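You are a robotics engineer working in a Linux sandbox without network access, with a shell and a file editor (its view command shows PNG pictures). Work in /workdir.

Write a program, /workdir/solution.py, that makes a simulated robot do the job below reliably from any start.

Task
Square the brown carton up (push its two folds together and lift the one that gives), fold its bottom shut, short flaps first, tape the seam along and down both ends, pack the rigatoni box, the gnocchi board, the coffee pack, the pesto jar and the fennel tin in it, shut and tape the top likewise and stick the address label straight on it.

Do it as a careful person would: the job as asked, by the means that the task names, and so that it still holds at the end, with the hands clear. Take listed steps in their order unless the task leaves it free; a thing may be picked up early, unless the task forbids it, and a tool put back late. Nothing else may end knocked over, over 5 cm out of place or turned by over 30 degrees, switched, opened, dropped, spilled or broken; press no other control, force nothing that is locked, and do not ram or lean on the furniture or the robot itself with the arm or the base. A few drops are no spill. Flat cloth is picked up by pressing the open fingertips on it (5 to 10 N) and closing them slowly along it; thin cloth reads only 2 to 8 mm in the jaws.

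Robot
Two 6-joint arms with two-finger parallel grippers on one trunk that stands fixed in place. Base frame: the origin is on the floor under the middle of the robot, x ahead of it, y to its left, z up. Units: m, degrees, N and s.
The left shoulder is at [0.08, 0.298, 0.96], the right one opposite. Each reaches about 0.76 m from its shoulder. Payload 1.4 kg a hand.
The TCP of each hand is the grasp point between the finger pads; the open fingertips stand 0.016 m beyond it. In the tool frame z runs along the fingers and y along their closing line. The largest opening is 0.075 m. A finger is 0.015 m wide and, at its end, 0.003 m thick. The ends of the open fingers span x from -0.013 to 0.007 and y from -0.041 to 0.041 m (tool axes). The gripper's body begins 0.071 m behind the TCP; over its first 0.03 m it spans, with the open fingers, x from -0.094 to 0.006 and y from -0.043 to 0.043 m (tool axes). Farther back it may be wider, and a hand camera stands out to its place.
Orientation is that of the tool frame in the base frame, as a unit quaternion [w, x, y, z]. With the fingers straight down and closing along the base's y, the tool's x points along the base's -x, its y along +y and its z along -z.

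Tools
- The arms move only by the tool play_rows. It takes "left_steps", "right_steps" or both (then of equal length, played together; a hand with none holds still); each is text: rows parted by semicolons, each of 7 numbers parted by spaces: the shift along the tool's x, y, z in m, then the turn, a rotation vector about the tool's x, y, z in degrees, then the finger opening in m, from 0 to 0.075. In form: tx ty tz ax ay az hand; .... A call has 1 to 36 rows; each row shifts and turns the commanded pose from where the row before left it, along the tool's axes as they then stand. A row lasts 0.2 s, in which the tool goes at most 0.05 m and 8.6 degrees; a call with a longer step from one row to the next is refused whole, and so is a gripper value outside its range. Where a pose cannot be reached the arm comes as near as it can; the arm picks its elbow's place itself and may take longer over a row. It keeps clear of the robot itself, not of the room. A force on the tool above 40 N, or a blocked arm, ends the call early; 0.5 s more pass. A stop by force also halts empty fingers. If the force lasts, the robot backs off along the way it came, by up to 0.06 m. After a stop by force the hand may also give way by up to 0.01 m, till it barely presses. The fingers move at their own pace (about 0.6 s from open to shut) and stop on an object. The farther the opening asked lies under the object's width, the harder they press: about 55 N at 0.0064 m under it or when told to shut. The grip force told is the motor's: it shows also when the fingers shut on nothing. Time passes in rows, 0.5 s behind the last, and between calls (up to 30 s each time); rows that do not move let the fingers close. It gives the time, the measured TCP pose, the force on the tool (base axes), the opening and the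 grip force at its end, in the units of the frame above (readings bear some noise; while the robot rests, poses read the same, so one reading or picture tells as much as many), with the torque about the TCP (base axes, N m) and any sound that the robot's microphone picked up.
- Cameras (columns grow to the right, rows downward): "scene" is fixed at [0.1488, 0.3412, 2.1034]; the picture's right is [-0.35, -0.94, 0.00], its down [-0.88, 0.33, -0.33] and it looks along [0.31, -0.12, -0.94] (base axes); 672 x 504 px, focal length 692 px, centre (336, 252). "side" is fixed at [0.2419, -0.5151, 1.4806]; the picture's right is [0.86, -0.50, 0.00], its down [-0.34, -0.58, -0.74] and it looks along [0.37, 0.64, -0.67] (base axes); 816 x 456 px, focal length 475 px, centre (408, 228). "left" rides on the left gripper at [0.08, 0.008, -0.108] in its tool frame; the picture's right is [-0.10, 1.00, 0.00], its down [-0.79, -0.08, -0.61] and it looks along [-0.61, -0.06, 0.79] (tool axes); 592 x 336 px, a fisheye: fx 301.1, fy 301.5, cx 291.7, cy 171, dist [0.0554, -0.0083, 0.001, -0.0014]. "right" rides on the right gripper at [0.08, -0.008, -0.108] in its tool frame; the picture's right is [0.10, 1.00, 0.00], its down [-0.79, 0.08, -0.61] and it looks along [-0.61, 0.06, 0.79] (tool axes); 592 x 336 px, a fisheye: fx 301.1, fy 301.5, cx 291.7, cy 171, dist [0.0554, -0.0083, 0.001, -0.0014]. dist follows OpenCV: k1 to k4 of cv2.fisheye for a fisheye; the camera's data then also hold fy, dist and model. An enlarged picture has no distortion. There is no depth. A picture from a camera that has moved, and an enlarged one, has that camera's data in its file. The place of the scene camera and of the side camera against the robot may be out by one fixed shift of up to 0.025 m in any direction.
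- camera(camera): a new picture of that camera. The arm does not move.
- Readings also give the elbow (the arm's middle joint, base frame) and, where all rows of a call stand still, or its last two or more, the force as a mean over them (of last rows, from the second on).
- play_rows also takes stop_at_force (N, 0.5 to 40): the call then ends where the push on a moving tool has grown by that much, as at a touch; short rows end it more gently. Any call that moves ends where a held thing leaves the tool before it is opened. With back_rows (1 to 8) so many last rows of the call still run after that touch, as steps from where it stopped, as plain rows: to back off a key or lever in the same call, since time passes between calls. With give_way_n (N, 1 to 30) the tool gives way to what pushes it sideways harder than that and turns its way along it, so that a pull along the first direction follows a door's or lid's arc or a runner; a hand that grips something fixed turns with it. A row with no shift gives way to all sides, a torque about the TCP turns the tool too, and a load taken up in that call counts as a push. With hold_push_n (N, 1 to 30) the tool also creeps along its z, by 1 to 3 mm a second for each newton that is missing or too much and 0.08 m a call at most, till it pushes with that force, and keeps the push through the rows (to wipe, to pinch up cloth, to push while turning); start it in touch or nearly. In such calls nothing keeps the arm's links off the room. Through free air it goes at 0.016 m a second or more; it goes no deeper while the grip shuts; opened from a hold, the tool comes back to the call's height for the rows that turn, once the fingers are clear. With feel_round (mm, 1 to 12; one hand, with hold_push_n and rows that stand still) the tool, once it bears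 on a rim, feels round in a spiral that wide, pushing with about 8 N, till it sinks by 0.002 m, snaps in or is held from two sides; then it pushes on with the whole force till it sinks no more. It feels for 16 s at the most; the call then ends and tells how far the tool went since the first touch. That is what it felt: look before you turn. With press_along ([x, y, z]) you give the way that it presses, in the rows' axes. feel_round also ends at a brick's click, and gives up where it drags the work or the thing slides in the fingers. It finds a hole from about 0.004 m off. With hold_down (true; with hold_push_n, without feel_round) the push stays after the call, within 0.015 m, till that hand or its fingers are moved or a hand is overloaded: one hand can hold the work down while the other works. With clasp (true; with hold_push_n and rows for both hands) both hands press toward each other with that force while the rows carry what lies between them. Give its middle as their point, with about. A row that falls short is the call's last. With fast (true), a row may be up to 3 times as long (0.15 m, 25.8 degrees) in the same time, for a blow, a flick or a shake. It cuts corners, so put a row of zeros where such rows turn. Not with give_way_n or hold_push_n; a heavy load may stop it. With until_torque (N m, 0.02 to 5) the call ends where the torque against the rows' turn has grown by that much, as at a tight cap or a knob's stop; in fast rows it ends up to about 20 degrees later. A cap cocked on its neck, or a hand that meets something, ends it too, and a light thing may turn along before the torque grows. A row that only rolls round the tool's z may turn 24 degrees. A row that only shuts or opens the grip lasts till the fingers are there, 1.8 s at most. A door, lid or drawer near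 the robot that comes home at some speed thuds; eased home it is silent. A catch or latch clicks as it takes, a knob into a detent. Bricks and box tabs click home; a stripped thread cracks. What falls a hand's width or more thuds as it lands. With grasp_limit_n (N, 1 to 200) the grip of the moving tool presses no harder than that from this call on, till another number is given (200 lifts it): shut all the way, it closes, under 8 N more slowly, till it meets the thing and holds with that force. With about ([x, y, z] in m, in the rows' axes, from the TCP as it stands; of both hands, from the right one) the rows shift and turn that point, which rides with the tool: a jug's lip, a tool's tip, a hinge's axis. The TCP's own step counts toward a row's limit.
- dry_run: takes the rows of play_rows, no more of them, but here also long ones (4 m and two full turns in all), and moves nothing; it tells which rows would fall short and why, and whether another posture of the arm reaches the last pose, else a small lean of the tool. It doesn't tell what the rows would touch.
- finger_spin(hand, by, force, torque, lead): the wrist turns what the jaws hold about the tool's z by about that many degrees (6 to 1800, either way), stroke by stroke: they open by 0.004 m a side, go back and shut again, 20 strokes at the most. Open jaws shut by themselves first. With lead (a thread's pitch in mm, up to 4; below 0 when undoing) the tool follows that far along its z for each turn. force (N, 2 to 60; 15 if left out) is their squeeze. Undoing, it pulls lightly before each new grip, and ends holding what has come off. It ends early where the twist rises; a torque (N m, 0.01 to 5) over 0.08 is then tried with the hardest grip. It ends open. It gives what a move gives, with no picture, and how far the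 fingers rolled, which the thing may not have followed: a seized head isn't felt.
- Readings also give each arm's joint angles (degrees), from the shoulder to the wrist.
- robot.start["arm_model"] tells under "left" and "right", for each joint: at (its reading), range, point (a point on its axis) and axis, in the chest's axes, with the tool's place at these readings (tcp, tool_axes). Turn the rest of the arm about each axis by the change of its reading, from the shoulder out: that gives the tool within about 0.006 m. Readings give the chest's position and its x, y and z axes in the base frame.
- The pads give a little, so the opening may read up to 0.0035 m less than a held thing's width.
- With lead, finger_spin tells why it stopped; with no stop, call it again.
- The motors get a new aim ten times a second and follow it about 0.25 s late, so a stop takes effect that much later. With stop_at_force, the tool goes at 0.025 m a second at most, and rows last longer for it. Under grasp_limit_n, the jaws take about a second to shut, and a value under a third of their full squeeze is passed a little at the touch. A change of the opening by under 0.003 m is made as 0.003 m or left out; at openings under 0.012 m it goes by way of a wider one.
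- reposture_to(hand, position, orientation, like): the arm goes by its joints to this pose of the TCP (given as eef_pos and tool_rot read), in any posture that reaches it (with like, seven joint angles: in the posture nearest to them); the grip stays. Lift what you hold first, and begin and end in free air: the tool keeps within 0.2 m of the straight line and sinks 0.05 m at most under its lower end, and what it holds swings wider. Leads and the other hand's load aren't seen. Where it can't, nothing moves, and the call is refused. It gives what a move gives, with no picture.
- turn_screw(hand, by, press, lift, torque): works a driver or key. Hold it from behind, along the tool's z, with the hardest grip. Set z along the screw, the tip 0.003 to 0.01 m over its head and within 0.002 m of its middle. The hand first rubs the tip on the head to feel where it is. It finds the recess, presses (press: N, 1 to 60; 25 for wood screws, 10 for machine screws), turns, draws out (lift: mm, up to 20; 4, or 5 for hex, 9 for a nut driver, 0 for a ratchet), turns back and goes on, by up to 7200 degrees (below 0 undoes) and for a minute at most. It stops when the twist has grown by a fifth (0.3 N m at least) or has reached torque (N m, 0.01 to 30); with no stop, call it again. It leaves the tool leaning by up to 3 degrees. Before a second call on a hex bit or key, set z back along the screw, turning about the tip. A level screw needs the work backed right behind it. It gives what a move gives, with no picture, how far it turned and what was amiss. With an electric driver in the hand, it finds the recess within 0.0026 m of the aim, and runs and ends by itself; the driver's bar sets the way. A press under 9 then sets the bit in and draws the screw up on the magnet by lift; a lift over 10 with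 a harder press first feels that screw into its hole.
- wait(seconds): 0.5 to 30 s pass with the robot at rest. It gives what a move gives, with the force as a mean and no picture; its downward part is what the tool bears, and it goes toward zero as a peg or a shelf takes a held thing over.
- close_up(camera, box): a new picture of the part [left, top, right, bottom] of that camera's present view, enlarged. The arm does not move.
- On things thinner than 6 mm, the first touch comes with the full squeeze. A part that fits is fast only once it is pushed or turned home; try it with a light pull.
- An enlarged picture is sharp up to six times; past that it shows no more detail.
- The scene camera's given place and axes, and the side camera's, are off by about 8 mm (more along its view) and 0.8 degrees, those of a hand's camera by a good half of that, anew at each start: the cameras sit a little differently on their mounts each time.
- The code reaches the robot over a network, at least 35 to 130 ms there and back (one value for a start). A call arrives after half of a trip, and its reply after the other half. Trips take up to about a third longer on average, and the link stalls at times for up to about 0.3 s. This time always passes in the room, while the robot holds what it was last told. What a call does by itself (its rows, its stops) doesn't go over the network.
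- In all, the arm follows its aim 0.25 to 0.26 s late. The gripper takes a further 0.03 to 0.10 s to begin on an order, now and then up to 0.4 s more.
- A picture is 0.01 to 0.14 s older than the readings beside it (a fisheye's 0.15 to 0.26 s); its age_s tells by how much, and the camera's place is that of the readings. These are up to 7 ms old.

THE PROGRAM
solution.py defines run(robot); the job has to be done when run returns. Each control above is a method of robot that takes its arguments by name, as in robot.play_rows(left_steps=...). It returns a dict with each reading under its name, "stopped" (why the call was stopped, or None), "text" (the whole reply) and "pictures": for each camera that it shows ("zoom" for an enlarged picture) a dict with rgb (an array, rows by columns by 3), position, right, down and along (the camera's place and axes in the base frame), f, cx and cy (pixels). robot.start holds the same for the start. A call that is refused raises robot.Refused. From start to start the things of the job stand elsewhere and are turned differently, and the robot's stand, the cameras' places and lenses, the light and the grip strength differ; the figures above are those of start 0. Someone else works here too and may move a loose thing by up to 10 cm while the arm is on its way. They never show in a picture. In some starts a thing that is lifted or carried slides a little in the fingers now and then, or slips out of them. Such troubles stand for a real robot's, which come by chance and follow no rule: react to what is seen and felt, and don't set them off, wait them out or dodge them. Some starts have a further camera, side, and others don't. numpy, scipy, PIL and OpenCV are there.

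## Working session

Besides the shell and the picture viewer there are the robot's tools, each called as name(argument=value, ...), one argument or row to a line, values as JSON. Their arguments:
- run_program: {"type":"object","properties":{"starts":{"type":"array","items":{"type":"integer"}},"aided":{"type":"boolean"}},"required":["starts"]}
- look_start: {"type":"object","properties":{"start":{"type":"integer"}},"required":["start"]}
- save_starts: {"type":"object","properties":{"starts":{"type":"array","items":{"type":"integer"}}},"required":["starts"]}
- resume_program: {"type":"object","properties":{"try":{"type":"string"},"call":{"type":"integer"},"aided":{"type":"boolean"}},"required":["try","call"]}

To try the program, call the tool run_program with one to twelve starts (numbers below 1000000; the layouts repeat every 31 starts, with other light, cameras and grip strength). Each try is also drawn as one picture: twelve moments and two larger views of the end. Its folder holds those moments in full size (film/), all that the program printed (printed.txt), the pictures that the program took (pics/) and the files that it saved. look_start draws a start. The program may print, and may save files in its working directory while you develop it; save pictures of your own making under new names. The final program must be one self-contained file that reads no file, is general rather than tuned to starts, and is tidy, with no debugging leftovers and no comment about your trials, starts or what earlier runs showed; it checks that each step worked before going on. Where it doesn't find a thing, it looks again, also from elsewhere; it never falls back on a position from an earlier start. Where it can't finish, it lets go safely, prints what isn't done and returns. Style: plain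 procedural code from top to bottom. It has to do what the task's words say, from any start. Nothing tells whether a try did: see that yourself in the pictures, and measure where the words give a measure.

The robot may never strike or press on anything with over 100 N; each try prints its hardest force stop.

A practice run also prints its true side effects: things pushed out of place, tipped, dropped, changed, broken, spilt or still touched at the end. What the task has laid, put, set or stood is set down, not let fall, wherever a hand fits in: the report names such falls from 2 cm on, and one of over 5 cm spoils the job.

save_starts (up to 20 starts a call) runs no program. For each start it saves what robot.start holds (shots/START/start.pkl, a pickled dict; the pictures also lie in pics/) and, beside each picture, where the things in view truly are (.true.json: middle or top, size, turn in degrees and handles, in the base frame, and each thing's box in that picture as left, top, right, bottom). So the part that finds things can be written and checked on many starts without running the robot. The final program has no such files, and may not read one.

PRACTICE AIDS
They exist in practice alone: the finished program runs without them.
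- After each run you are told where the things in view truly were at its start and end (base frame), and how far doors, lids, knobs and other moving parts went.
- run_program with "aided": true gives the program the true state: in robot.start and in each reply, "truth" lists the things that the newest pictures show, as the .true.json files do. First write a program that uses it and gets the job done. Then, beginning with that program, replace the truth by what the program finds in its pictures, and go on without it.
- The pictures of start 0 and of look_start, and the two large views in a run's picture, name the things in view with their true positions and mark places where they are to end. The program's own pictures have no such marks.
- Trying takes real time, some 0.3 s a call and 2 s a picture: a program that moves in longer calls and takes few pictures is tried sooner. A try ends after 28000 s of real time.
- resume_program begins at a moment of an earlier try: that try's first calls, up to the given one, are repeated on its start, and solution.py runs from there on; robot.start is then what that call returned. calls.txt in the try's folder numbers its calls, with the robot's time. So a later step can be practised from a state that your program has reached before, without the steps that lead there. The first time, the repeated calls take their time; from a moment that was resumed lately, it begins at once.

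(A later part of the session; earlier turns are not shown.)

```bash
cd /workdir; cat kin.py mot.py
```

```text
from collections import namedtuple
from contextlib import suppress

import cv2
import numpy as np
from scipy.spatial.transform import Rotation as Rot

TABLE = 0.74
SIDE = {"left": 1.0, "right": -1.0}
LIMITS = np.array([[-148, 173], [-88, 118], [2, 175], [-88, 88], [2, 178], [-118, 118]], float)
DOWN = np.diag([-1.0, 1.0, -1.0])
WRIST_TO_TCP = np.array([0.044, 0.0, 0.1664])
X, Y, Z = np.eye(3)


def vec(*a):
    return np.array(a, float)


def unit(v):
    v = np.asarray(v, float)
    return v / (np.linalg.norm(v) + 1e-12)


def rx(a):
    c, s = np.cos(np.radians(a)), np.sin(np.radians(a))
    return np.array([[1, 0, 0], [0, c, -s], [0, s, c]])


def ry(a):
    c, s = np.cos(np.radians(a)), np.sin(np.radians(a))
    return np.array([[c, 0, s], [0, 1, 0], [-s, 0, c]])


def rz(a):
    c, s = np.cos(np.radians(a)), np.sin(np.radians(a))
    return np.array([[c, -s, 0], [s, c, 0], [0, 0, 1]])


def turn(v):
    return Rot.from_rotvec(np.radians(v)).as_matrix()


def turn_of(R):
    return np.degrees(Rot.from_matrix(R).as_rotvec())


def wrap(a):
    return (a + 180.0) % 360.0 - 180.0


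def sin(a):
    return np.sin(np.radians(a))


def cos(a):
    return np.cos(np.radians(a))


def ramp(a, xs, ys):
    return float(np.interp(a, xs, ys))


def bearing(v):
    return np.degrees(np.arctan2(v[1], v[0]))


def arm_points(hand, q):
    """Shoulder, elbow, wrist pitch joint, wrist middle, TCP and tool axes for six joint angles."""
    s = SIDE[hand]
    A = rz(-s * q[0])
    shoulder = vec(0.06, 0.3 * s, 0.96) + A @ vec(0.02, 0, 0)
    elbow = shoulder + A @ ry(q[1]) @ vec(0, 0, 0.264)
    pitch = elbow + A @ ry(q[1] + q[2]) @ vec(-0.06, 0, 0.245)
    wrist = pitch + A @ ry(q[1] + q[2] + q[3]) @ vec(0, 0, 0.074)
    R = A @ ry(q[1] + q[2] + q[3] - 180) @ rx(s * (q[4] - 90)) @ DOWN @ rz(-s * q[5])
    return shoulder, elbow, pitch, wrist, wrist + R @ WRIST_TO_TCP, R


def solve_arm(hand, p, R):
    """Joint angles for a TCP pose and the smallest margin to a limit in degrees (below 0: out of reach)."""
    s = SIDE[hand]
    w = p - R @ WRIST_TO_TCP - vec(0.06, 0.3 * s, 0.96)
    az = np.degrees(np.arctan2(w[1], w[0]))
    M = rz(-az) @ R
    z = M[:, 2]
    yaw = np.degrees(np.arcsin(np.clip(z[1], -1, 1)))
    phi = wrap(np.degrees(np.arctan2(-z[0], -z[2])) + 45) - 45
    N = (ry(phi) @ rx(yaw) @ DOWN).T @ M
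    roll = np.degrees(np.arctan2(N[1, 0], N[0, 0]))
    r = np.hypot(w[0], w[1]) - 0.02 + 0.074 * np.sin(np.radians(phi))
    h = w[2] + 0.074 * np.cos(np.radians(phi))
    a, b, d = 0.264, 0.25224, np.hypot(r, h)
    c = (d * d - a * a - b * b) / (2 * a * b)
    bend = np.arccos(np.clip(c, -1, 1))
    q2 = np.degrees(np.arctan2(r, h) - np.arctan2(b * np.sin(bend), a + b * np.cos(bend)))
    q3 = np.degrees(bend) + 13.76
    q = vec(-s * az, q2, q3, phi + 180 - q2 - q3, 90 + s * yaw, -s * roll)
    margin = min((q - LIMITS[:, 0]).min(), (LIMITS[:, 1] - q).min(), (a + b - d) * 1000)
    return q, margin


STIFFNESS = vec(380, 430, 230, 23, 13, 11)
TIP = vec(-0.003, 0.0, 0.016)
ZERO = np.zeros(3)
Way = namedtuple("Way", "p R grip push", defaults=(None, ZERO))


class State:
    """What the program knows: the robot, its last reply and the commanded poses."""


class Stopped(Exception):
    """A move did not get through."""


class Unfinished(Exception):
    """A step of the job cannot be done."""


S = State()


def read_pose(hand):
    w = S.last[hand + "_tool_rot"]
    return vec(*S.last[hand + "_eef_pos"]), Rot.from_quat([w[1], w[2], w[3], w[0]]).as_matrix()


def offset_pose(hand, p, R, offsets):
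    """The pose that the tool has when the joints stand so many degrees further."""
    q = solve_arm(hand, p, R)[0]
    p0, R0 = arm_points(hand, q)[4:]
    p1, R1 = arm_points(hand, q + offsets)[4:]
    return p + p1 - p0, R1 @ R0.T @ R


def true_pose(hand, p, R, errors):
    """Where the tool is when it reads so. The errors begin with six of the joints and three of the arm's place."""
    p, R = offset_pose(hand, p, R, errors[:6])
    return p + errors[6:9], R


def pose(hand):
    return true_pose(hand, *read_pose(hand), S.errors[hand])


def width(hand):
    return S.last[hand + "_grip_width"]


def call(tool, **args):
    reply = getattr(S.robot, tool)(**args)
    if "left_eef_pos" in reply:
        S.last = reply
    S.snapped |= any("heard" in line and "snap" in line for line in reply["text"].splitlines())
    return reply


def begin(robot):
    S.robot, S.last = robot, robot.start
    S.errors = {"left": np.zeros(15), "right": np.zeros(15), "scene": np.zeros(6)}
    S.white, S.adrift, S.sources, S.snapped = {}, set(), {}, False
    S.load = {h: (0.0, ZERO) for h in SIDE}
    S.point, S.into = {h: TIP for h in SIDE}, ZERO
    S.first = {h: read_pose(h) for h in SIDE}
    S.sent = dict(S.first)
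    S.goods, S.packed, S.label, S.gun, S.around, S.doubted = {}, [], None, None, [], ZERO
    S.cmd = {h: Way(*pose(h), 0.075) for h in SIDE}


def tool(azimuth, tilt=0.0, roll=0.0):
    """Tool axes: fingers down, leant by tilt so that they point along the azimuth, rolled about themselves."""
    return rz(azimuth) @ ry(-tilt) @ DOWN @ rz(roll)


def tip(p, R, grip=None, push=ZERO):
    """The waypoint that puts the middle between the fingertips at p."""
    return Way(p - R @ TIP, R, grip, push)


def blend(a, b, t):
    return Way(a.p + t * (b.p - a.p), a.R @ turn(t * turn_of(a.R.T @ b.R)), b.grip, a.push + t * (b.push - a.push))


def eased(hand, p, R, spare=3.0):
    """The pose, turned about the working point or drawn in as little as keeps the joints off their ends."""
    point = p + R @ S.point[hand]
    for _ in range(40):
        q = solve_arm(hand, point - R @ S.point[hand], R)[0]
        allowed = np.clip(q, LIMITS[:, 0] + spare, LIMITS[:, 1] - spare)
        shoulder, _, pitch, _, _, R = arm_points(hand, allowed)
        if q[2] < 28:
            axis = np.cross(pitch - point, shoulder - point)
            if np.linalg.norm(axis) > 0.04:
                R = turn(unit(axis)) @ R
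            else:
                point = point + 0.002 * unit(shoulder - point)
        elif np.abs(q - allowed).max() < 1:
            break
    return point - R @ S.point[hand], R


def command(hand, way):
    """The pose to ask for, so that the soft joints come to rest at the waypoint under its push and the load."""
    bend = np.zeros(6)
    weight, centre = S.load[hand]
    if weight or way.push.any():
        q = solve_arm(hand, way.p, way.R)[0]
        near = [arm_points(hand, q + d)[4:] for d in np.vstack([np.zeros(6), 0.1 * np.eye(6)])]
        work = np.array([(p + R @ S.point[hand]) @ way.push + (p + R @ centre)[2] * weight for p, R in near])
        bend = np.degrees((work[1:] - work[0]) / np.radians(0.1) / STIFFNESS)
    errors = S.errors[hand]
    return eased(hand, *offset_pose(hand, way.p - errors[6:9], way.R, bend - errors[:6]))


def play(paths, step=0.03, swing=7.0, rest=0, **options):
    """Takes each hand through its list of waypoints; the lists run in step."""
    rows = {h: [] for h in paths}
    at = {h: S.cmd[h] for h in paths}
    sent = {h: S.sent[h] for h in paths}
    for k in range(max(len(w) for w in paths.values())):
        goal, n = {}, 1
        for h, ways in paths.items():
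            g = Way(*ways[min(k, len(ways) - 1)])
            goal[h] = g._replace(grip=at[h].grip) if g.grip is None else g
            (p0, R0), sent[h] = sent[h], command(h, g)
            n = max(n, np.linalg.norm(sent[h][0] - p0) / step, np.linalg.norm(turn_of(R0.T @ sent[h][1])) / swing)
        n = int(np.ceil(n - 1e-6))
        for h in paths:
            rows[h] += [blend(at[h], goal[h], (i + 1) / n) for i in range(n)]
        at = goal
    for h in rows:
        rows[h] += [rows[h][-1]] * rest
    for k in range(0, len(rows[h]), 36):
        for h in rows:
            text = []
            for way in rows[h][k:k + 36]:
                (p0, R0), (p1, R1) = S.sent[h], command(h, way)
                shift, spin = R0.T @ (p1 - p0), turn_of(R0.T @ R1)
                part = 1 / max(1.0, np.linalg.norm(shift) / 0.049, np.linalg.norm(spin) / 8.5)
                text.append("%.5f %.5f %.5f %.3f %.3f %.3f %.4f" % (*(part * shift), *(part * spin), way.grip))
                S.sent[h], S.cmd[h] = (p0 + R0 @ (part * shift), R0 @ turn(part * spin)), way
            options[h + "_steps"] = ";".join(text)
        reply = call("play_rows", **options)
        if reply["stopped"] or "out of reach" in reply["text"]:
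            for h in rows:
                S.sent[h], S.cmd[h] = read_pose(h), Way(*pose(h), S.cmd[h].grip)
            S.adrift |= set(rows)
            raise Stopped(reply["stopped"] or "out of reach")


def contact(hand, way=None):
    """Where the hand's working point is, or would be at a waypoint."""
    p, R = pose(hand) if way is None else way[:2]
    return p + R @ S.point[hand]


def effort(hand):
    """The force that the working point exerts, judged by how far it lags behind its waypoint."""
    way = S.cmd[hand]
    q = solve_arm(hand, way.p, way.R)[0]
    near = np.array([contact(hand, arm_points(hand, q + d)[4:]) for d in np.vstack([np.zeros(6), 0.1 * np.eye(6)])])
    lever = (near[1:] - near[0]) / np.radians(0.1)
    softness = lever.T @ (lever / STIFFNESS[:, None]) + 0.0006 * np.eye(3)
    return way.push + np.linalg.solve(softness, contact(hand, way) - contact(hand))


def guide(hand, ways, most=3.0, **options):
    """Like play for one hand, but makes up for what holds it back. Along its push the hand follows the surface."""
    for way in ways:
        into, drag = unit(way.push), effort(hand)
        for normal in (S.into, into):
            drag = drag - normal * (normal @ drag)
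        drag *= min(1.0, most / (np.linalg.norm(drag) + 1e-9))
        depth = np.clip(into @ (contact(hand) - contact(hand, way)), -0.012, 0.012) if S.into @ into > 0.9 else 0.0
        S.into = into
        play({hand: [way._replace(p=way.p + depth * into, push=way.push + drag)]}, **options)


def raised(way, by, grip=None):
    return Way(way.p + by * Z, way.R, grip)


def drawn_back(way, by):
    return Way(way.p - by * way.R @ Z, way.R, way.grip)


def joint_path(hand, *postures):
    """Waypoints along which the joints turn evenly from one posture to the next."""
    postures = [solve_arm(hand, *S.cmd[hand][:2])[0], *postures]
    return [Way(*arm_points(hand, a + t * (b - a))[4:], 0.075)
            for a, b in zip(postures, postures[1:]) for t in np.linspace(0.25, 1, 4)]


def swing_path(hand, goal, n=6):
    """Waypoints along which the joints turn evenly, while the hand's working point rises early or sinks late."""
    start = S.cmd[hand]
    q0, q1 = (solve_arm(hand, *eased(hand, *way[:2]))[0] for way in (start, goal))
    a, b = contact(hand, start), contact(hand, goal)
    turns = [arm_points(hand, q0 + (q1 - q0) * k / n)[5] for k in range(1, n)]
    points = [a + t * (b - a) + t * (1 - t) * abs(b[2] - a[2]) * Z for t in np.arange(1, n) / n]
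    return [Way(point - R @ S.point[hand], R, goal.grip) for point, R in zip(points, turns)] + [goal]


def travel(goals, rest=0):
    """Takes the hands through free air. One that was stopped on an earlier move is given its place afresh."""
    play({h: swing_path(h, way) for h, way in goals.items()}, step=0.035, rest=rest)
    for hand in S.adrift & set(goals):
        x, y, z, w = Rot.from_matrix(S.sent[hand][1]).as_quat().tolist()
        call("reposture_to", hand=hand, position=S.sent[hand][0].tolist(), orientation=[w, x, y, z])
        S.adrift.remove(hand)
```

```bash
cd /workdir; cat see.py
```

```text
HALF_LONG, HALF_WIDE, WALL, FLAP, CARD = 0.1215, 0.0865, 0.111, 0.086, 0.0032
OPEN, SPRUNG, SHUT = (0, 0, 0, 0), (52, 52, 88, 88), (90, 90, 90, 90)
Box = namedtuple("Box", "c F upper lower angle", defaults=(OPEN, OPEN, 90))
Find = namedtuple("Find", "p yaw score")
Fit = namedtuple("Fit", "support box shape")


def on(box, across, along, up):
    """A point by the carton's own axes, from the middle of its upper rim."""
    return box.c + box.F @ vec(across, along, up)


def heading(F):
    return bearing(F @ Y) - 90


def project(pic, P):
    c = (np.asarray(P, float) - pic["position"]) @ np.array([pic["right"], pic["down"], pic["along"]]).T
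    if pic.get("model") == "fisheye":
        r = np.hypot(c[..., 0], c[..., 1]) + 1e-9
        t = np.minimum(np.arctan2(r, c[..., 2]), 1.5)
        k = t * (1 + sum(d * t ** (2 * i + 2) for i, d in enumerate(pic["dist"]))) / r
    else:
        k = 1 / np.maximum(c[..., 2], 1e-6)
    return np.stack([pic["cx"] + pic["f"] * k * c[..., 0], pic["cy"] + pic.get("fy", pic["f"]) * k * c[..., 1]], -1)


def sample(image, uv):
    uv = np.clip(uv - 0.5, -9, 9999).astype(np.float32)
    return cv2.remap(image, uv[..., 0], uv[..., 1], cv2.INTER_LINEAR)


def shifted(pic, position, spin):
    return dict(pic, position=position, **{axis: spin @ pic[axis] for axis in ("right", "down", "along")})


def placed(pic, errors):
    """The picture with its camera where these errors put it. The last six are those of the camera's mount."""
    pic = pic.get("raw", pic)
    position, spin = pic["position"] + errors[-6:-3], turn(errors[-3:])
    if pic["name"] in SIDE:
        p0, R0 = pic["read"]
        p1, R1 = true_pose(pic["name"], p0, R0, errors)
        position, spin = p1 + R1 @ R0.T @ (pic["position"] - p0) + R1 @ errors[-6:-3], R1 @ spin @ R0.T
    return dict(shifted(pic, position, spin), raw=pic)


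def developed(pic, camera):
    """Takes the colour cast out of a picture, blacks out the camera's own hand and places the camera."""
    pic = dict(pic, name=camera, red=pic["rgb"][..., 0], read=read_pose(camera) if camera in SIDE else None)
    view, rgb = placed(pic, S.errors[camera]), pic["rgb"].astype(np.float32) + 1
    if camera in SIDE:
        p, R = pose(camera)
        half, hidden = width(camera) / 2, np.zeros(pic["rgb"].shape[:2], np.uint8)
        finger = [vec(0.008, half, 0.018), vec(0.008, half + 0.006, 0.018), vec(-0.014, half, 0.018),
                  vec(-0.003, half + 0.034, -0.062), vec(-0.08, half + 0.034, -0.062), vec(-0.08, half, -0.062),
                  vec(0.008, half, -0.062), vec(-0.014, half + 0.006, 0.018)]
        plate = [vec(x, y, z) for x in (-0.09, 0.008) for y in (-0.048, 0.048) for z in (-0.095, -0.06)]
        for part in (finger, finger * vec(1, -1, 1), plate):
            cv2.fillConvexPoly(hidden, cv2.convexHull(project(view, p + np.array(part) @ R.T).astype(np.int32)), 1)
        rgb[cv2.dilate(hidden, np.ones((15, 15), np.uint8)) > 0] = 0
    if camera not in S.white:
        table = np.stack(np.meshgrid(np.arange(0.33, 0.66, 0.01), np.arange(-0.5, 0.44, 0.01), [TABLE]), -1)[:, :, 0]
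        colours = sample(rgb, project(view, table)).reshape(-1, 3)
        colours = colours[colours.min(1) > 1]
        white = np.median(colours[colours[:, 2] >= np.percentile(colours[:, 2], 75)], 0)
        S.white[camera] = white / white[1]
    pic["rgb"] = view["rgb"] = rgb / S.white[camera].astype(np.float32)
    return view


def snap(camera, middle=None, radius=0.3):
    """A new picture; from the scene camera, an enlarged one of what lies within the radius of the middle."""
    if middle is None or camera in SIDE:
        return developed(call("camera", camera=camera)["pictures"][camera], camera)
    whole = S.overview
    size = vec(*whole["rgb"].shape[1::-1])
    half = np.minimum(size / 2, size / size[1] * radius * whole["f"] / np.linalg.norm(middle - whole["position"]))
    centre = np.clip(project(placed(whole, S.errors[camera]), middle), half, size - half)
    box = [int(v) for v in (*(centre - half), *(centre + half))]
    return developed(call("close_up", camera=camera, box=box)["pictures"]["zoom"], camera)


def adjust(misfit, x, spread, scale, rounds=3, prior=0.0):
    """Robust least squares for x, which is expected within the spread of the prior."""
    for _ in range(rounds):
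        r = misfit(x)
        J = np.column_stack([(misfit(x + 0.001 * d) - r) / 0.001 for d in np.diag(spread)])
        w = 1 / (scale ** 2 + r ** 2)
        x = x - spread * np.linalg.solve(J.T @ (w[:, None] * J) + np.eye(len(x)), J.T @ (w * r) + (x - prior) / spread)
    return x


def shape_of(box):
    """The angle between the walls, then how far the upper and the lower flaps are folded in: near, far, right, left."""
    return vec(box.angle, *box.upper, *box.lower)


def is_lying(box):
    return box.F[2, 0] > 0.5


def slabs(box, bent=0.0):
    """Walls and flaps as a corner and three edges each."""
    shape = shape_of(box) + bent
    across = 0.17 * vec(sin(shape[0]), -cos(shape[0]), 0)
    near = -across / 2 - 0.12 * Y
    parts = []
    for k, (start, run) in enumerate(((near + 0.24 * Y, -0.24 * Y), (near + across, 0.24 * Y),
                                      (near, across), (near + 0.24 * Y + across, -across))):
        along, low = unit(run), 0.004 * (k > 1)
        out = np.cross(along, Z)
        parts.append([start - 0.0025 * along - low * Z, run + 0.005 * along, (2 * low - WALL) * Z, CARD * out])
        for angle, hinge, up in ((shape[1 + k], -low * Z, Z), (shape[5 + k], (low - WALL) * Z, -Z)):
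            face = sin(angle) * up + cos(angle) * out
            parts.append([start + hinge + 0.001 * along + CARD / 2 * (out - face), run - 0.002 * along,
                          FLAP * (cos(angle) * up - sin(angle) * out), CARD * face])
    parts = np.array(parts) @ box.F.T
    parts[:, 0] += box.c
    if is_lying(box):
        parts[:, 0, 2] += TABLE + CARD + 0.085 * sin(shape[0]) - box.c[2]
    return parts


RIM = np.array([(1, *where, side) for t in np.linspace(0.08, 0.92, 8) for end in (0, 1) for side in (0, 1)
                for where in ((t, end), (end, t))])


def outline(pic, parts):
    """Points on the slabs' outline in a picture: their slab, their place on it and a step outward."""
    slab, spot = np.repeat(np.arange(len(parts)), len(RIM)), np.tile(RIM, (len(parts), 1))
    P = np.einsum("nk,nkj->nj", spot, parts[slab])
    edge = np.where(spot[:, 1:2] % 1 > 0, parts[slab, 1], parts[slab, 2])
    out = np.cross(edge, P - pic["position"])
    out *= np.sign((out * (P - parts[slab, 0] - parts[slab, 1:].sum(1) / 2)).sum(1, keepdims=True))
    out /= np.linalg.norm(out, axis=1, keepdims=True) + 1e-12
    inverse = np.linalg.inv(parts[:, 1:])
    eye = np.einsum("mj,mjk->mk", pic["position"] - parts[:, 0], inverse)
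    free = np.ones(len(P), bool)
    for step in (0.0002, 0.008):
        ray = np.einsum("nj,mjk->nmk", P + step * out - pic["position"], inverse) + 1e-12
        a, b = -eye / ray, (1 - eye) / ray
        free &= (np.minimum(a, b).max(2) > np.maximum(a, b).min(2)).all(1)
    uv = project(pic, P)
    along = project(pic, P + 0.01 * edge) - uv
    normal = along[:, ::-1] * vec(1, -1) / (np.linalg.norm(along, axis=1, keepdims=True) + 1e-12)
    normal *= np.sign((normal * (project(pic, P + 0.001 * out) - uv)).sum(1, keepdims=True))
    free &= sample(pic["rgb"], uv[None])[0].min(1) > 1
    return slab[free], spot[free], uv[free], normal[free]


def brownness(rgb):
    return (rgb[..., 0] - rgb[..., 2]) / (rgb.sum(-1) + 20)


def card_edges(pic, parts, reach):
    """Looks across the outline, so many pixels each way, for where brown card ends on a pale ground."""
    slab, spot, uv, normal = outline(pic, parts)
    if len(uv) == 0:
        return slab, spot, uv, normal, 0
    steps = np.arange(-reach - 4, reach + 4.01, 0.5)
    rgb = sample(pic["rgb"], uv[:, None] + steps[:, None] * normal[:, None])
    inner, outer = rgb[:, :-16], rgb[:, 16:]
    fits = (brownness(inner) > 0.11) & (brownness(outer) < 0.06) & (outer[..., 2] > 1.05 * inner[..., 2])
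    tint = rgb[..., 0] - 1.6 * rgb[..., 2]
    fall = (tint[:, :-4] - tint[:, 4:])[:, 5:-5]
    strength = fall[:, 1:-1] * fits
    rows, best = np.arange(len(uv)), (strength / (1 + (steps[8:-8] / reach) ** 2)).argmax(1)
    a, b, c = (fall[rows, best + k] for k in range(3))
    off = steps[8 + best] + 0.5 * np.clip(0.5 * (a - c) / np.minimum(a - 2 * b + c, -1e-6), -1, 1)
    good = strength[rows, best] > 12
    return slab[good], spot[good], (uv + off[:, None] * normal)[good], normal[good], len(uv)


def edge_misfit(pic, parts, edges):
    slab, spot, uv, normal, _ = edges
    return ((project(pic, np.einsum("nk,nkj->nj", spot, parts[slab])) - uv) * normal).sum(1)


def moved(box, by):
    """The carton shifted on the table and turned."""
    return box._replace(c=box.c + vec(by[0], by[1], 0), F=rz(by[2]) @ box.F)


FINGER_END = vec(0.0047, 0.0398, 0.0148)
ARM_SPREAD = np.r_[[2.0] * 6, [0.012] * 3, [0.005] * 3, [0.5] * 3]
SCENE_SPREAD = np.r_[[0.018] * 3, [0.8] * 3]


def finger_ends(pic, errors):
    """Where the picture should show the ends of the wide open fingers."""
    p, R = true_pose(pic["name"], *pic["read"], errors)
    return project(placed(pic, errors), p + FINGER_END * [[1, -1, 1], [1, 1, 1]] @ R.T)


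def seen_finger_ends(pics):
    """The ends of the two dark shapes that stay in all pictures of one hand."""
    still = np.percentile([pic["red"] for pic in pics], 70, axis=0).astype(np.float32)
    ends = []
    for u, v in finger_ends(pics[0], np.zeros(15)).astype(int):
        part = cv2.resize(still[v - 30:v + 40, u - 40:u + 40], None, fx=4, fy=4)
        dark = part < (np.percentile(part, 2) + np.median(part)) / 2
        _, pieces, stats, _ = cv2.connectedComponentsWithStats(dark.astype(np.uint8))
        rows, columns = np.nonzero(pieces == 1 + stats[1:, cv2.CC_STAT_AREA].argmax())
        end = rows < rows.min() + 8
        ends.append((u - 40 + (columns[end].mean() + 0.5) / 4, v - 30 + (rows[end].mean() + 0.5) / 4))
    return np.array(ends)


def calibrate(pics, box):
    """Finds the errors of both arms and of the cameras from pictures of the flat carton; gives the carton."""
    parts, edges = slabs(box), []
    for pic in pics:
        def loose(x):
            return shifted(pic, pic["position"] + x[:3], turn(x[3:]))
        x = np.zeros(6)
        for reach in (40, 30, 20, 10, 5, 3):
            found = card_edges(loose(x), parts, reach)
            x = adjust(lambda x: edge_misfit(loose(x), parts, found), x, np.r_[[0.015] * 3, [4.0] * 3], reach / 5)
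        edges.append(found)

    def unpacked(x):
        errors = {"left": x[:15], "right": x[15:30], "scene": x[30:36]}
        return errors, [placed(pic, errors[pic["name"]]) for pic in pics], slabs(moved(box, x[36:]))

    def misfit(x):
        errors, views, parts = unpacked(x)
        fingers = [np.tile((finger_ends(own[h][0], errors[h]) - ends[h]).ravel(), 40) for h in SIDE]
        return np.concatenate([edge_misfit(view, parts, found) for view, found in zip(views, edges)] + fingers)

    own = {h: [pic for pic in pics if pic["name"] == h] for h in SIDE}
    ends = {h: seen_finger_ends(own[h]) for h in SIDE}
    x, spread = np.zeros(39), np.r_[ARM_SPREAD / 4, ARM_SPREAD / 4, SCENE_SPREAD, 0.05, 0.05, 5.0]
    for scale in (20, 8, 3, 1.5):
        x = adjust(misfit, x, spread, scale, 2)
    for reach in (8, 4):
        _, views, parts = unpacked(x)
        edges = [card_edges(view, parts, reach) for view in views]
        x = adjust(misfit, x, spread, 1.0, 2)
    S.errors, views, parts = unpacked(x)
    support = {name: sum((np.abs(edge_misfit(view, parts, found)) < 1.5).sum() for view, found in zip(views, edges)
                         if view["name"] == name) / (1 + sum(found[4] for view, found in zip(views, edges) if view["name"] == name))
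               for name in S.errors}
    return moved(box, x[36:]), support


def top_view(pic, middle, half, pixel):
    """The picture as seen from above on the level of the middle; rows run along x, columns along y."""
    xs, ys = (np.arange(-h, h + pixel / 2, pixel) for h in np.broadcast_to(half, 2))
    P = middle + np.stack(np.meshgrid(xs, ys, [0.0], indexing="ij"), -1)[:, :, 0]
    blur = 0.4 * pixel * pic["f"] / np.linalg.norm(middle - pic["position"])
    rgb, uv = pic["rgb"], project(pic, P)
    seen = cv2.erode((sample(rgb, uv).min(2) > 0.5).astype(np.uint8), np.ones((7, 7), np.uint8)) > 0
    return sample(cv2.GaussianBlur(rgb, (0, 0), max(blur, 0.3)), uv), seen, P


def edge_field(image):
    """The edges' directions, as the two parts of their doubled angle, and their strength."""
    gx, gy = (cv2.Sobel(image, cv2.CV_32F, *axis, scale=0.125).reshape(*image.shape[:2], -1) for axis in ((1, 0), (0, 1)))
    return (gx * gx - gy * gy).mean(2), (2 * gx * gy).mean(2), (gx * gx + gy * gy).mean(2)


def footprint(size, yaw):
    """The corners of a rectangle with two sides, or points round a disc with a diameter alone."""
    if len(size) == 1:
        return np.array([rz(a) @ X * size[0] / 2 for a in range(0, 360, 15)])
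    return np.array([rz(yaw) @ vec(a * size[0], b * size[1], 0) / 2 for a, b in ((1, 1), (-1, 1), (-1, -1), (1, -1))])


def stencil(points, pixel):
    """The hull of the points, and the band round it."""
    n = int(np.abs(points[:, :2]).max() / pixel) + 7
    fine = np.zeros((8 * n + 4, 8 * n + 4), np.uint8)
    cv2.fillConvexPoly(fine, cv2.convexHull(np.round(points[:, 1::-1] / pixel * 4 + 4 * n + 1.5).astype(np.int32)), 255)
    inside = cv2.resize(fine, None, fx=0.25, fy=0.25, interpolation=cv2.INTER_AREA).astype(np.float32) / 255
    return inside, cv2.dilate(inside, cv2.getStructuringElement(cv2.MORPH_ELLIPSE, (9, 9))) - inside


def match(pic, middle, half, pixel, size, colour, yaws, depth=0.0, allowed=None):
    """The best place for a level top of some colour, with sides of that depth. The score is 2 at the most."""
    rgb, seen, P = top_view(pic, middle, np.add(half, np.linalg.norm(size) / 2 + depth + 4 * pixel), pixel)
    a, b, strength = edge_field(cv2.GaussianBlur(np.log(rgb + 15), (0, 0), 0.7))
    a, b = (part * seen / (strength + 0.015 ** 2) for part in (a, b))
    tinted = colour(rgb) * seen
    within = (np.abs(P - middle)[..., :2] <= np.add(half, 1e-6)).all(2) & (True if allowed is None else allowed(P))
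    eye, best = pic["position"] - middle, Find(middle, 0.0, -9.0)
    for yaw in yaws if len(size) > 1 else [0]:
        top = footprint(size, yaw)
        inside, band = stencil(np.vstack([top, top + (eye - top) * depth / (eye[2] + depth)]), pixel)
        ka, kb, weight = edge_field(inside)
        score = sum(cv2.filter2D(image.astype(np.float32), -1, kernel, borderType=cv2.BORDER_CONSTANT) for image, kernel in
                    ((a, ka / weight.sum()), (b, kb / weight.sum()), (tinted, inside / inside.sum() - 0.5 * band / band.sum())))
        score = np.where(within, score, -9)
        at = np.unravel_index(score.argmax(), score.shape)
        if score[at] > best.score:
            best = Find(P[at], float(yaw), float(score[at]))
    return best


def tinted(green, blue):
    """A test for colours whose green and blue, as parts of their red, lie in these ranges."""
    def test(rgb):
        parts = (rgb[..., 1:] + 3) / (rgb[..., :1] + 3)
        low, high = np.transpose([green, blue])
        return np.clip(np.minimum(parts - low, high - parts) / 0.04 + 0.5, 0, 1).prod(-1)
    return test


def pale(rgb):
    brightness = cv2.dilate(rgb.min(2), np.ones((3, 3), np.uint8))
    return np.clip(brightness / (np.percentile(brightness, 92) + 1) * 4 - 2.4, 0, 1) * tinted((0.92, 1.1), (0.92, 1.15))(rgb)


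BROWN, RED = tinted((0.68, 0.87), (0.3, 0.66)), tinted((0.1, 0.68), (0.1, 0.64))
LABEL, LABEL_LEVEL = (0.114, 0.076), TABLE + 0.075
Good = namedtuple("Good", "size height depth colour")
GOODS = {"rigatoni box": Good((0.125, 0.052), 0.042, 0.042, tinted((0.8, 0.98), (0.66, 0.89))),
         "gnocchi board": Good((0.12, 0.052), 0.016, 0.016, tinted((0.68, 0.83), (0.36, 0.64))),
         "coffee pack": Good((0.085, 0.05), 0.04, 0.04, RED),
         "pesto jar": Good((0.05,), 0.053, 0.0, tinted((0.82, 0.97), (0.3, 0.66))),
         "fennel tin": Good((0.054,), 0.04, 0.0, tinted((0.97, 1.12), (1.025, 1.25)))}


def find_good(pic, name, near, half, level=TABLE, allowed=None):
    """Looks for one of the goods as it lies on that level, first roughly and then closely."""
    size, height, depth, colour = GOODS[name]
    middle = vec(near[0], near[1], level + height)
    rough = match(pic, middle, half, 0.003, size, colour, range(0, 180, 9), depth, allowed)
    return match(pic, rough.p, 0.016, 0.0012, size, colour, rough.yaw + np.arange(-10, 11, 2), depth)


def lying(middle, yaw, angle=90, lower=OPEN):
    """The carton on its side with its upper end toward the robot, for some angle between its walls."""
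    F = rz(yaw) @ ry(-90)
    return Box(vec(middle[0], middle[1], TABLE + CARD + 0.085 * sin(angle)) + WALL / 2 * F @ Z, F, OPEN, lower, angle)


def standing(middle, yaw, upper=OPEN, lower=OPEN):
    return Box(vec(middle[0], middle[1], TABLE + WALL + (FLAP if lower == OPEN else CARD)), rz(yaw), upper, lower)


def middle_of(box):
    return on(box, 0, 0, -WALL / 2)


def find_flat_carton(pic):
    found = match(pic, vec(0.4, -0.1, TABLE + 0.007), (0.25, 0.3), 0.006, (0.28, 0.412), BROWN, range(-60, 61, 3))
    return lying(found.p, found.yaw, 2) if found.score > 1.1 else None


def fit_carton(pics, box):
    """Fits the carton to its outline in the pictures. Gives the share of the outline that agrees, the carton and its shape."""
    def misfit(x):
        parts = slabs(moved(box, x), x[3:])
        return np.concatenate([edge_misfit(pic, parts, found) / scale for pic, found, scale in zip(pics, edges, pixels)])

    pixels = [0.001 * pic["f"] / np.linalg.norm(middle_of(box) - pic["position"]) for pic in pics]
    loose = np.r_[8.0 * (box.lower != SHUT), [3.0 + 17 * (0 < a < 90) for a in box.upper], [2.0 * (box.lower == OPEN)] * 4]
    x, spread = np.zeros(12), np.r_[0.02, 0.02, 8.0, loose] / 5 + 1e-6
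    for millimetres in (45, 35, 25, 16, 10, 7, 5):
        edges = [card_edges(pic, slabs(moved(box, x), x[3:]), max(3.0, millimetres * scale)) for pic, scale in zip(pics, pixels)]
        x = adjust(misfit, x, spread, max(1.5, millimetres / 5), 2)
    return Fit((np.abs(misfit(x)) < 3).sum() / (1 + sum(found[4] for found in edges)), moved(box, x), shape_of(box) + x[3:])


def near_table_edge(pic):
    """How far ahead the pale table top begins."""
    rgb, seen, P = top_view(pic, vec(0.35, -0.05, TABLE), (0.3, 0.5), 0.005)
    plain = (tinted((0.92, 1.08), (0.88, 1.12))(rgb) > 0.5) & (rgb[..., 2] > 0.6 * np.percentile(rgb[seen][:, 2], 85))
    share = (plain & seen).sum(1) / (seen.sum(1) + 1)
    return P[np.cumsum(share - 0.2).argmin(), 0, 0]


def find_hub(pic, near, half):
    """The red disc in the middle of the tape gun's roll."""
    rough = match(pic, vec(near[0], near[1], TABLE + 0.052), half, 0.003, (0.074,), RED, None)
    return match(pic, rough.p, 0.006, 0.001, (0.074,), RED, None)


def find_handle(pic, hub):
    """The tape gun's red handle; its yaw points toward the roll."""
    rough = match(pic, hub, 0.15, 0.003, (0.132, 0.024), RED, range(0, 180, 6), 0.035,
                  lambda P: np.abs(np.linalg.norm(P - hub, axis=-1) - 0.13) < 0.015)
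    found = match(pic, rough.p, 0.012, 0.001, (0.132, 0.024), RED, rough.yaw + np.arange(-6, 7), 0.035)
    return found._replace(yaw=wrap(found.yaw + 180 * ((hub - found.p) @ rz(found.yaw) @ X < 0)))


def find_label(pic, near, half, level):
    """The white label; its yaw is that of its length, away from the right shoulder."""
    rough = match(pic, vec(near[0], near[1], level), half, 0.003, LABEL, pale, range(0, 180, 6))
    found = match(pic, rough.p, 0.008, 0.0008, LABEL, pale, rough.yaw + np.arange(-6, 7))
    outward = bearing(found.p - vec(0.06, -0.3, 0))
    return found._replace(yaw=outward + wrap(2 * (found.yaw - outward)) / 2)
```

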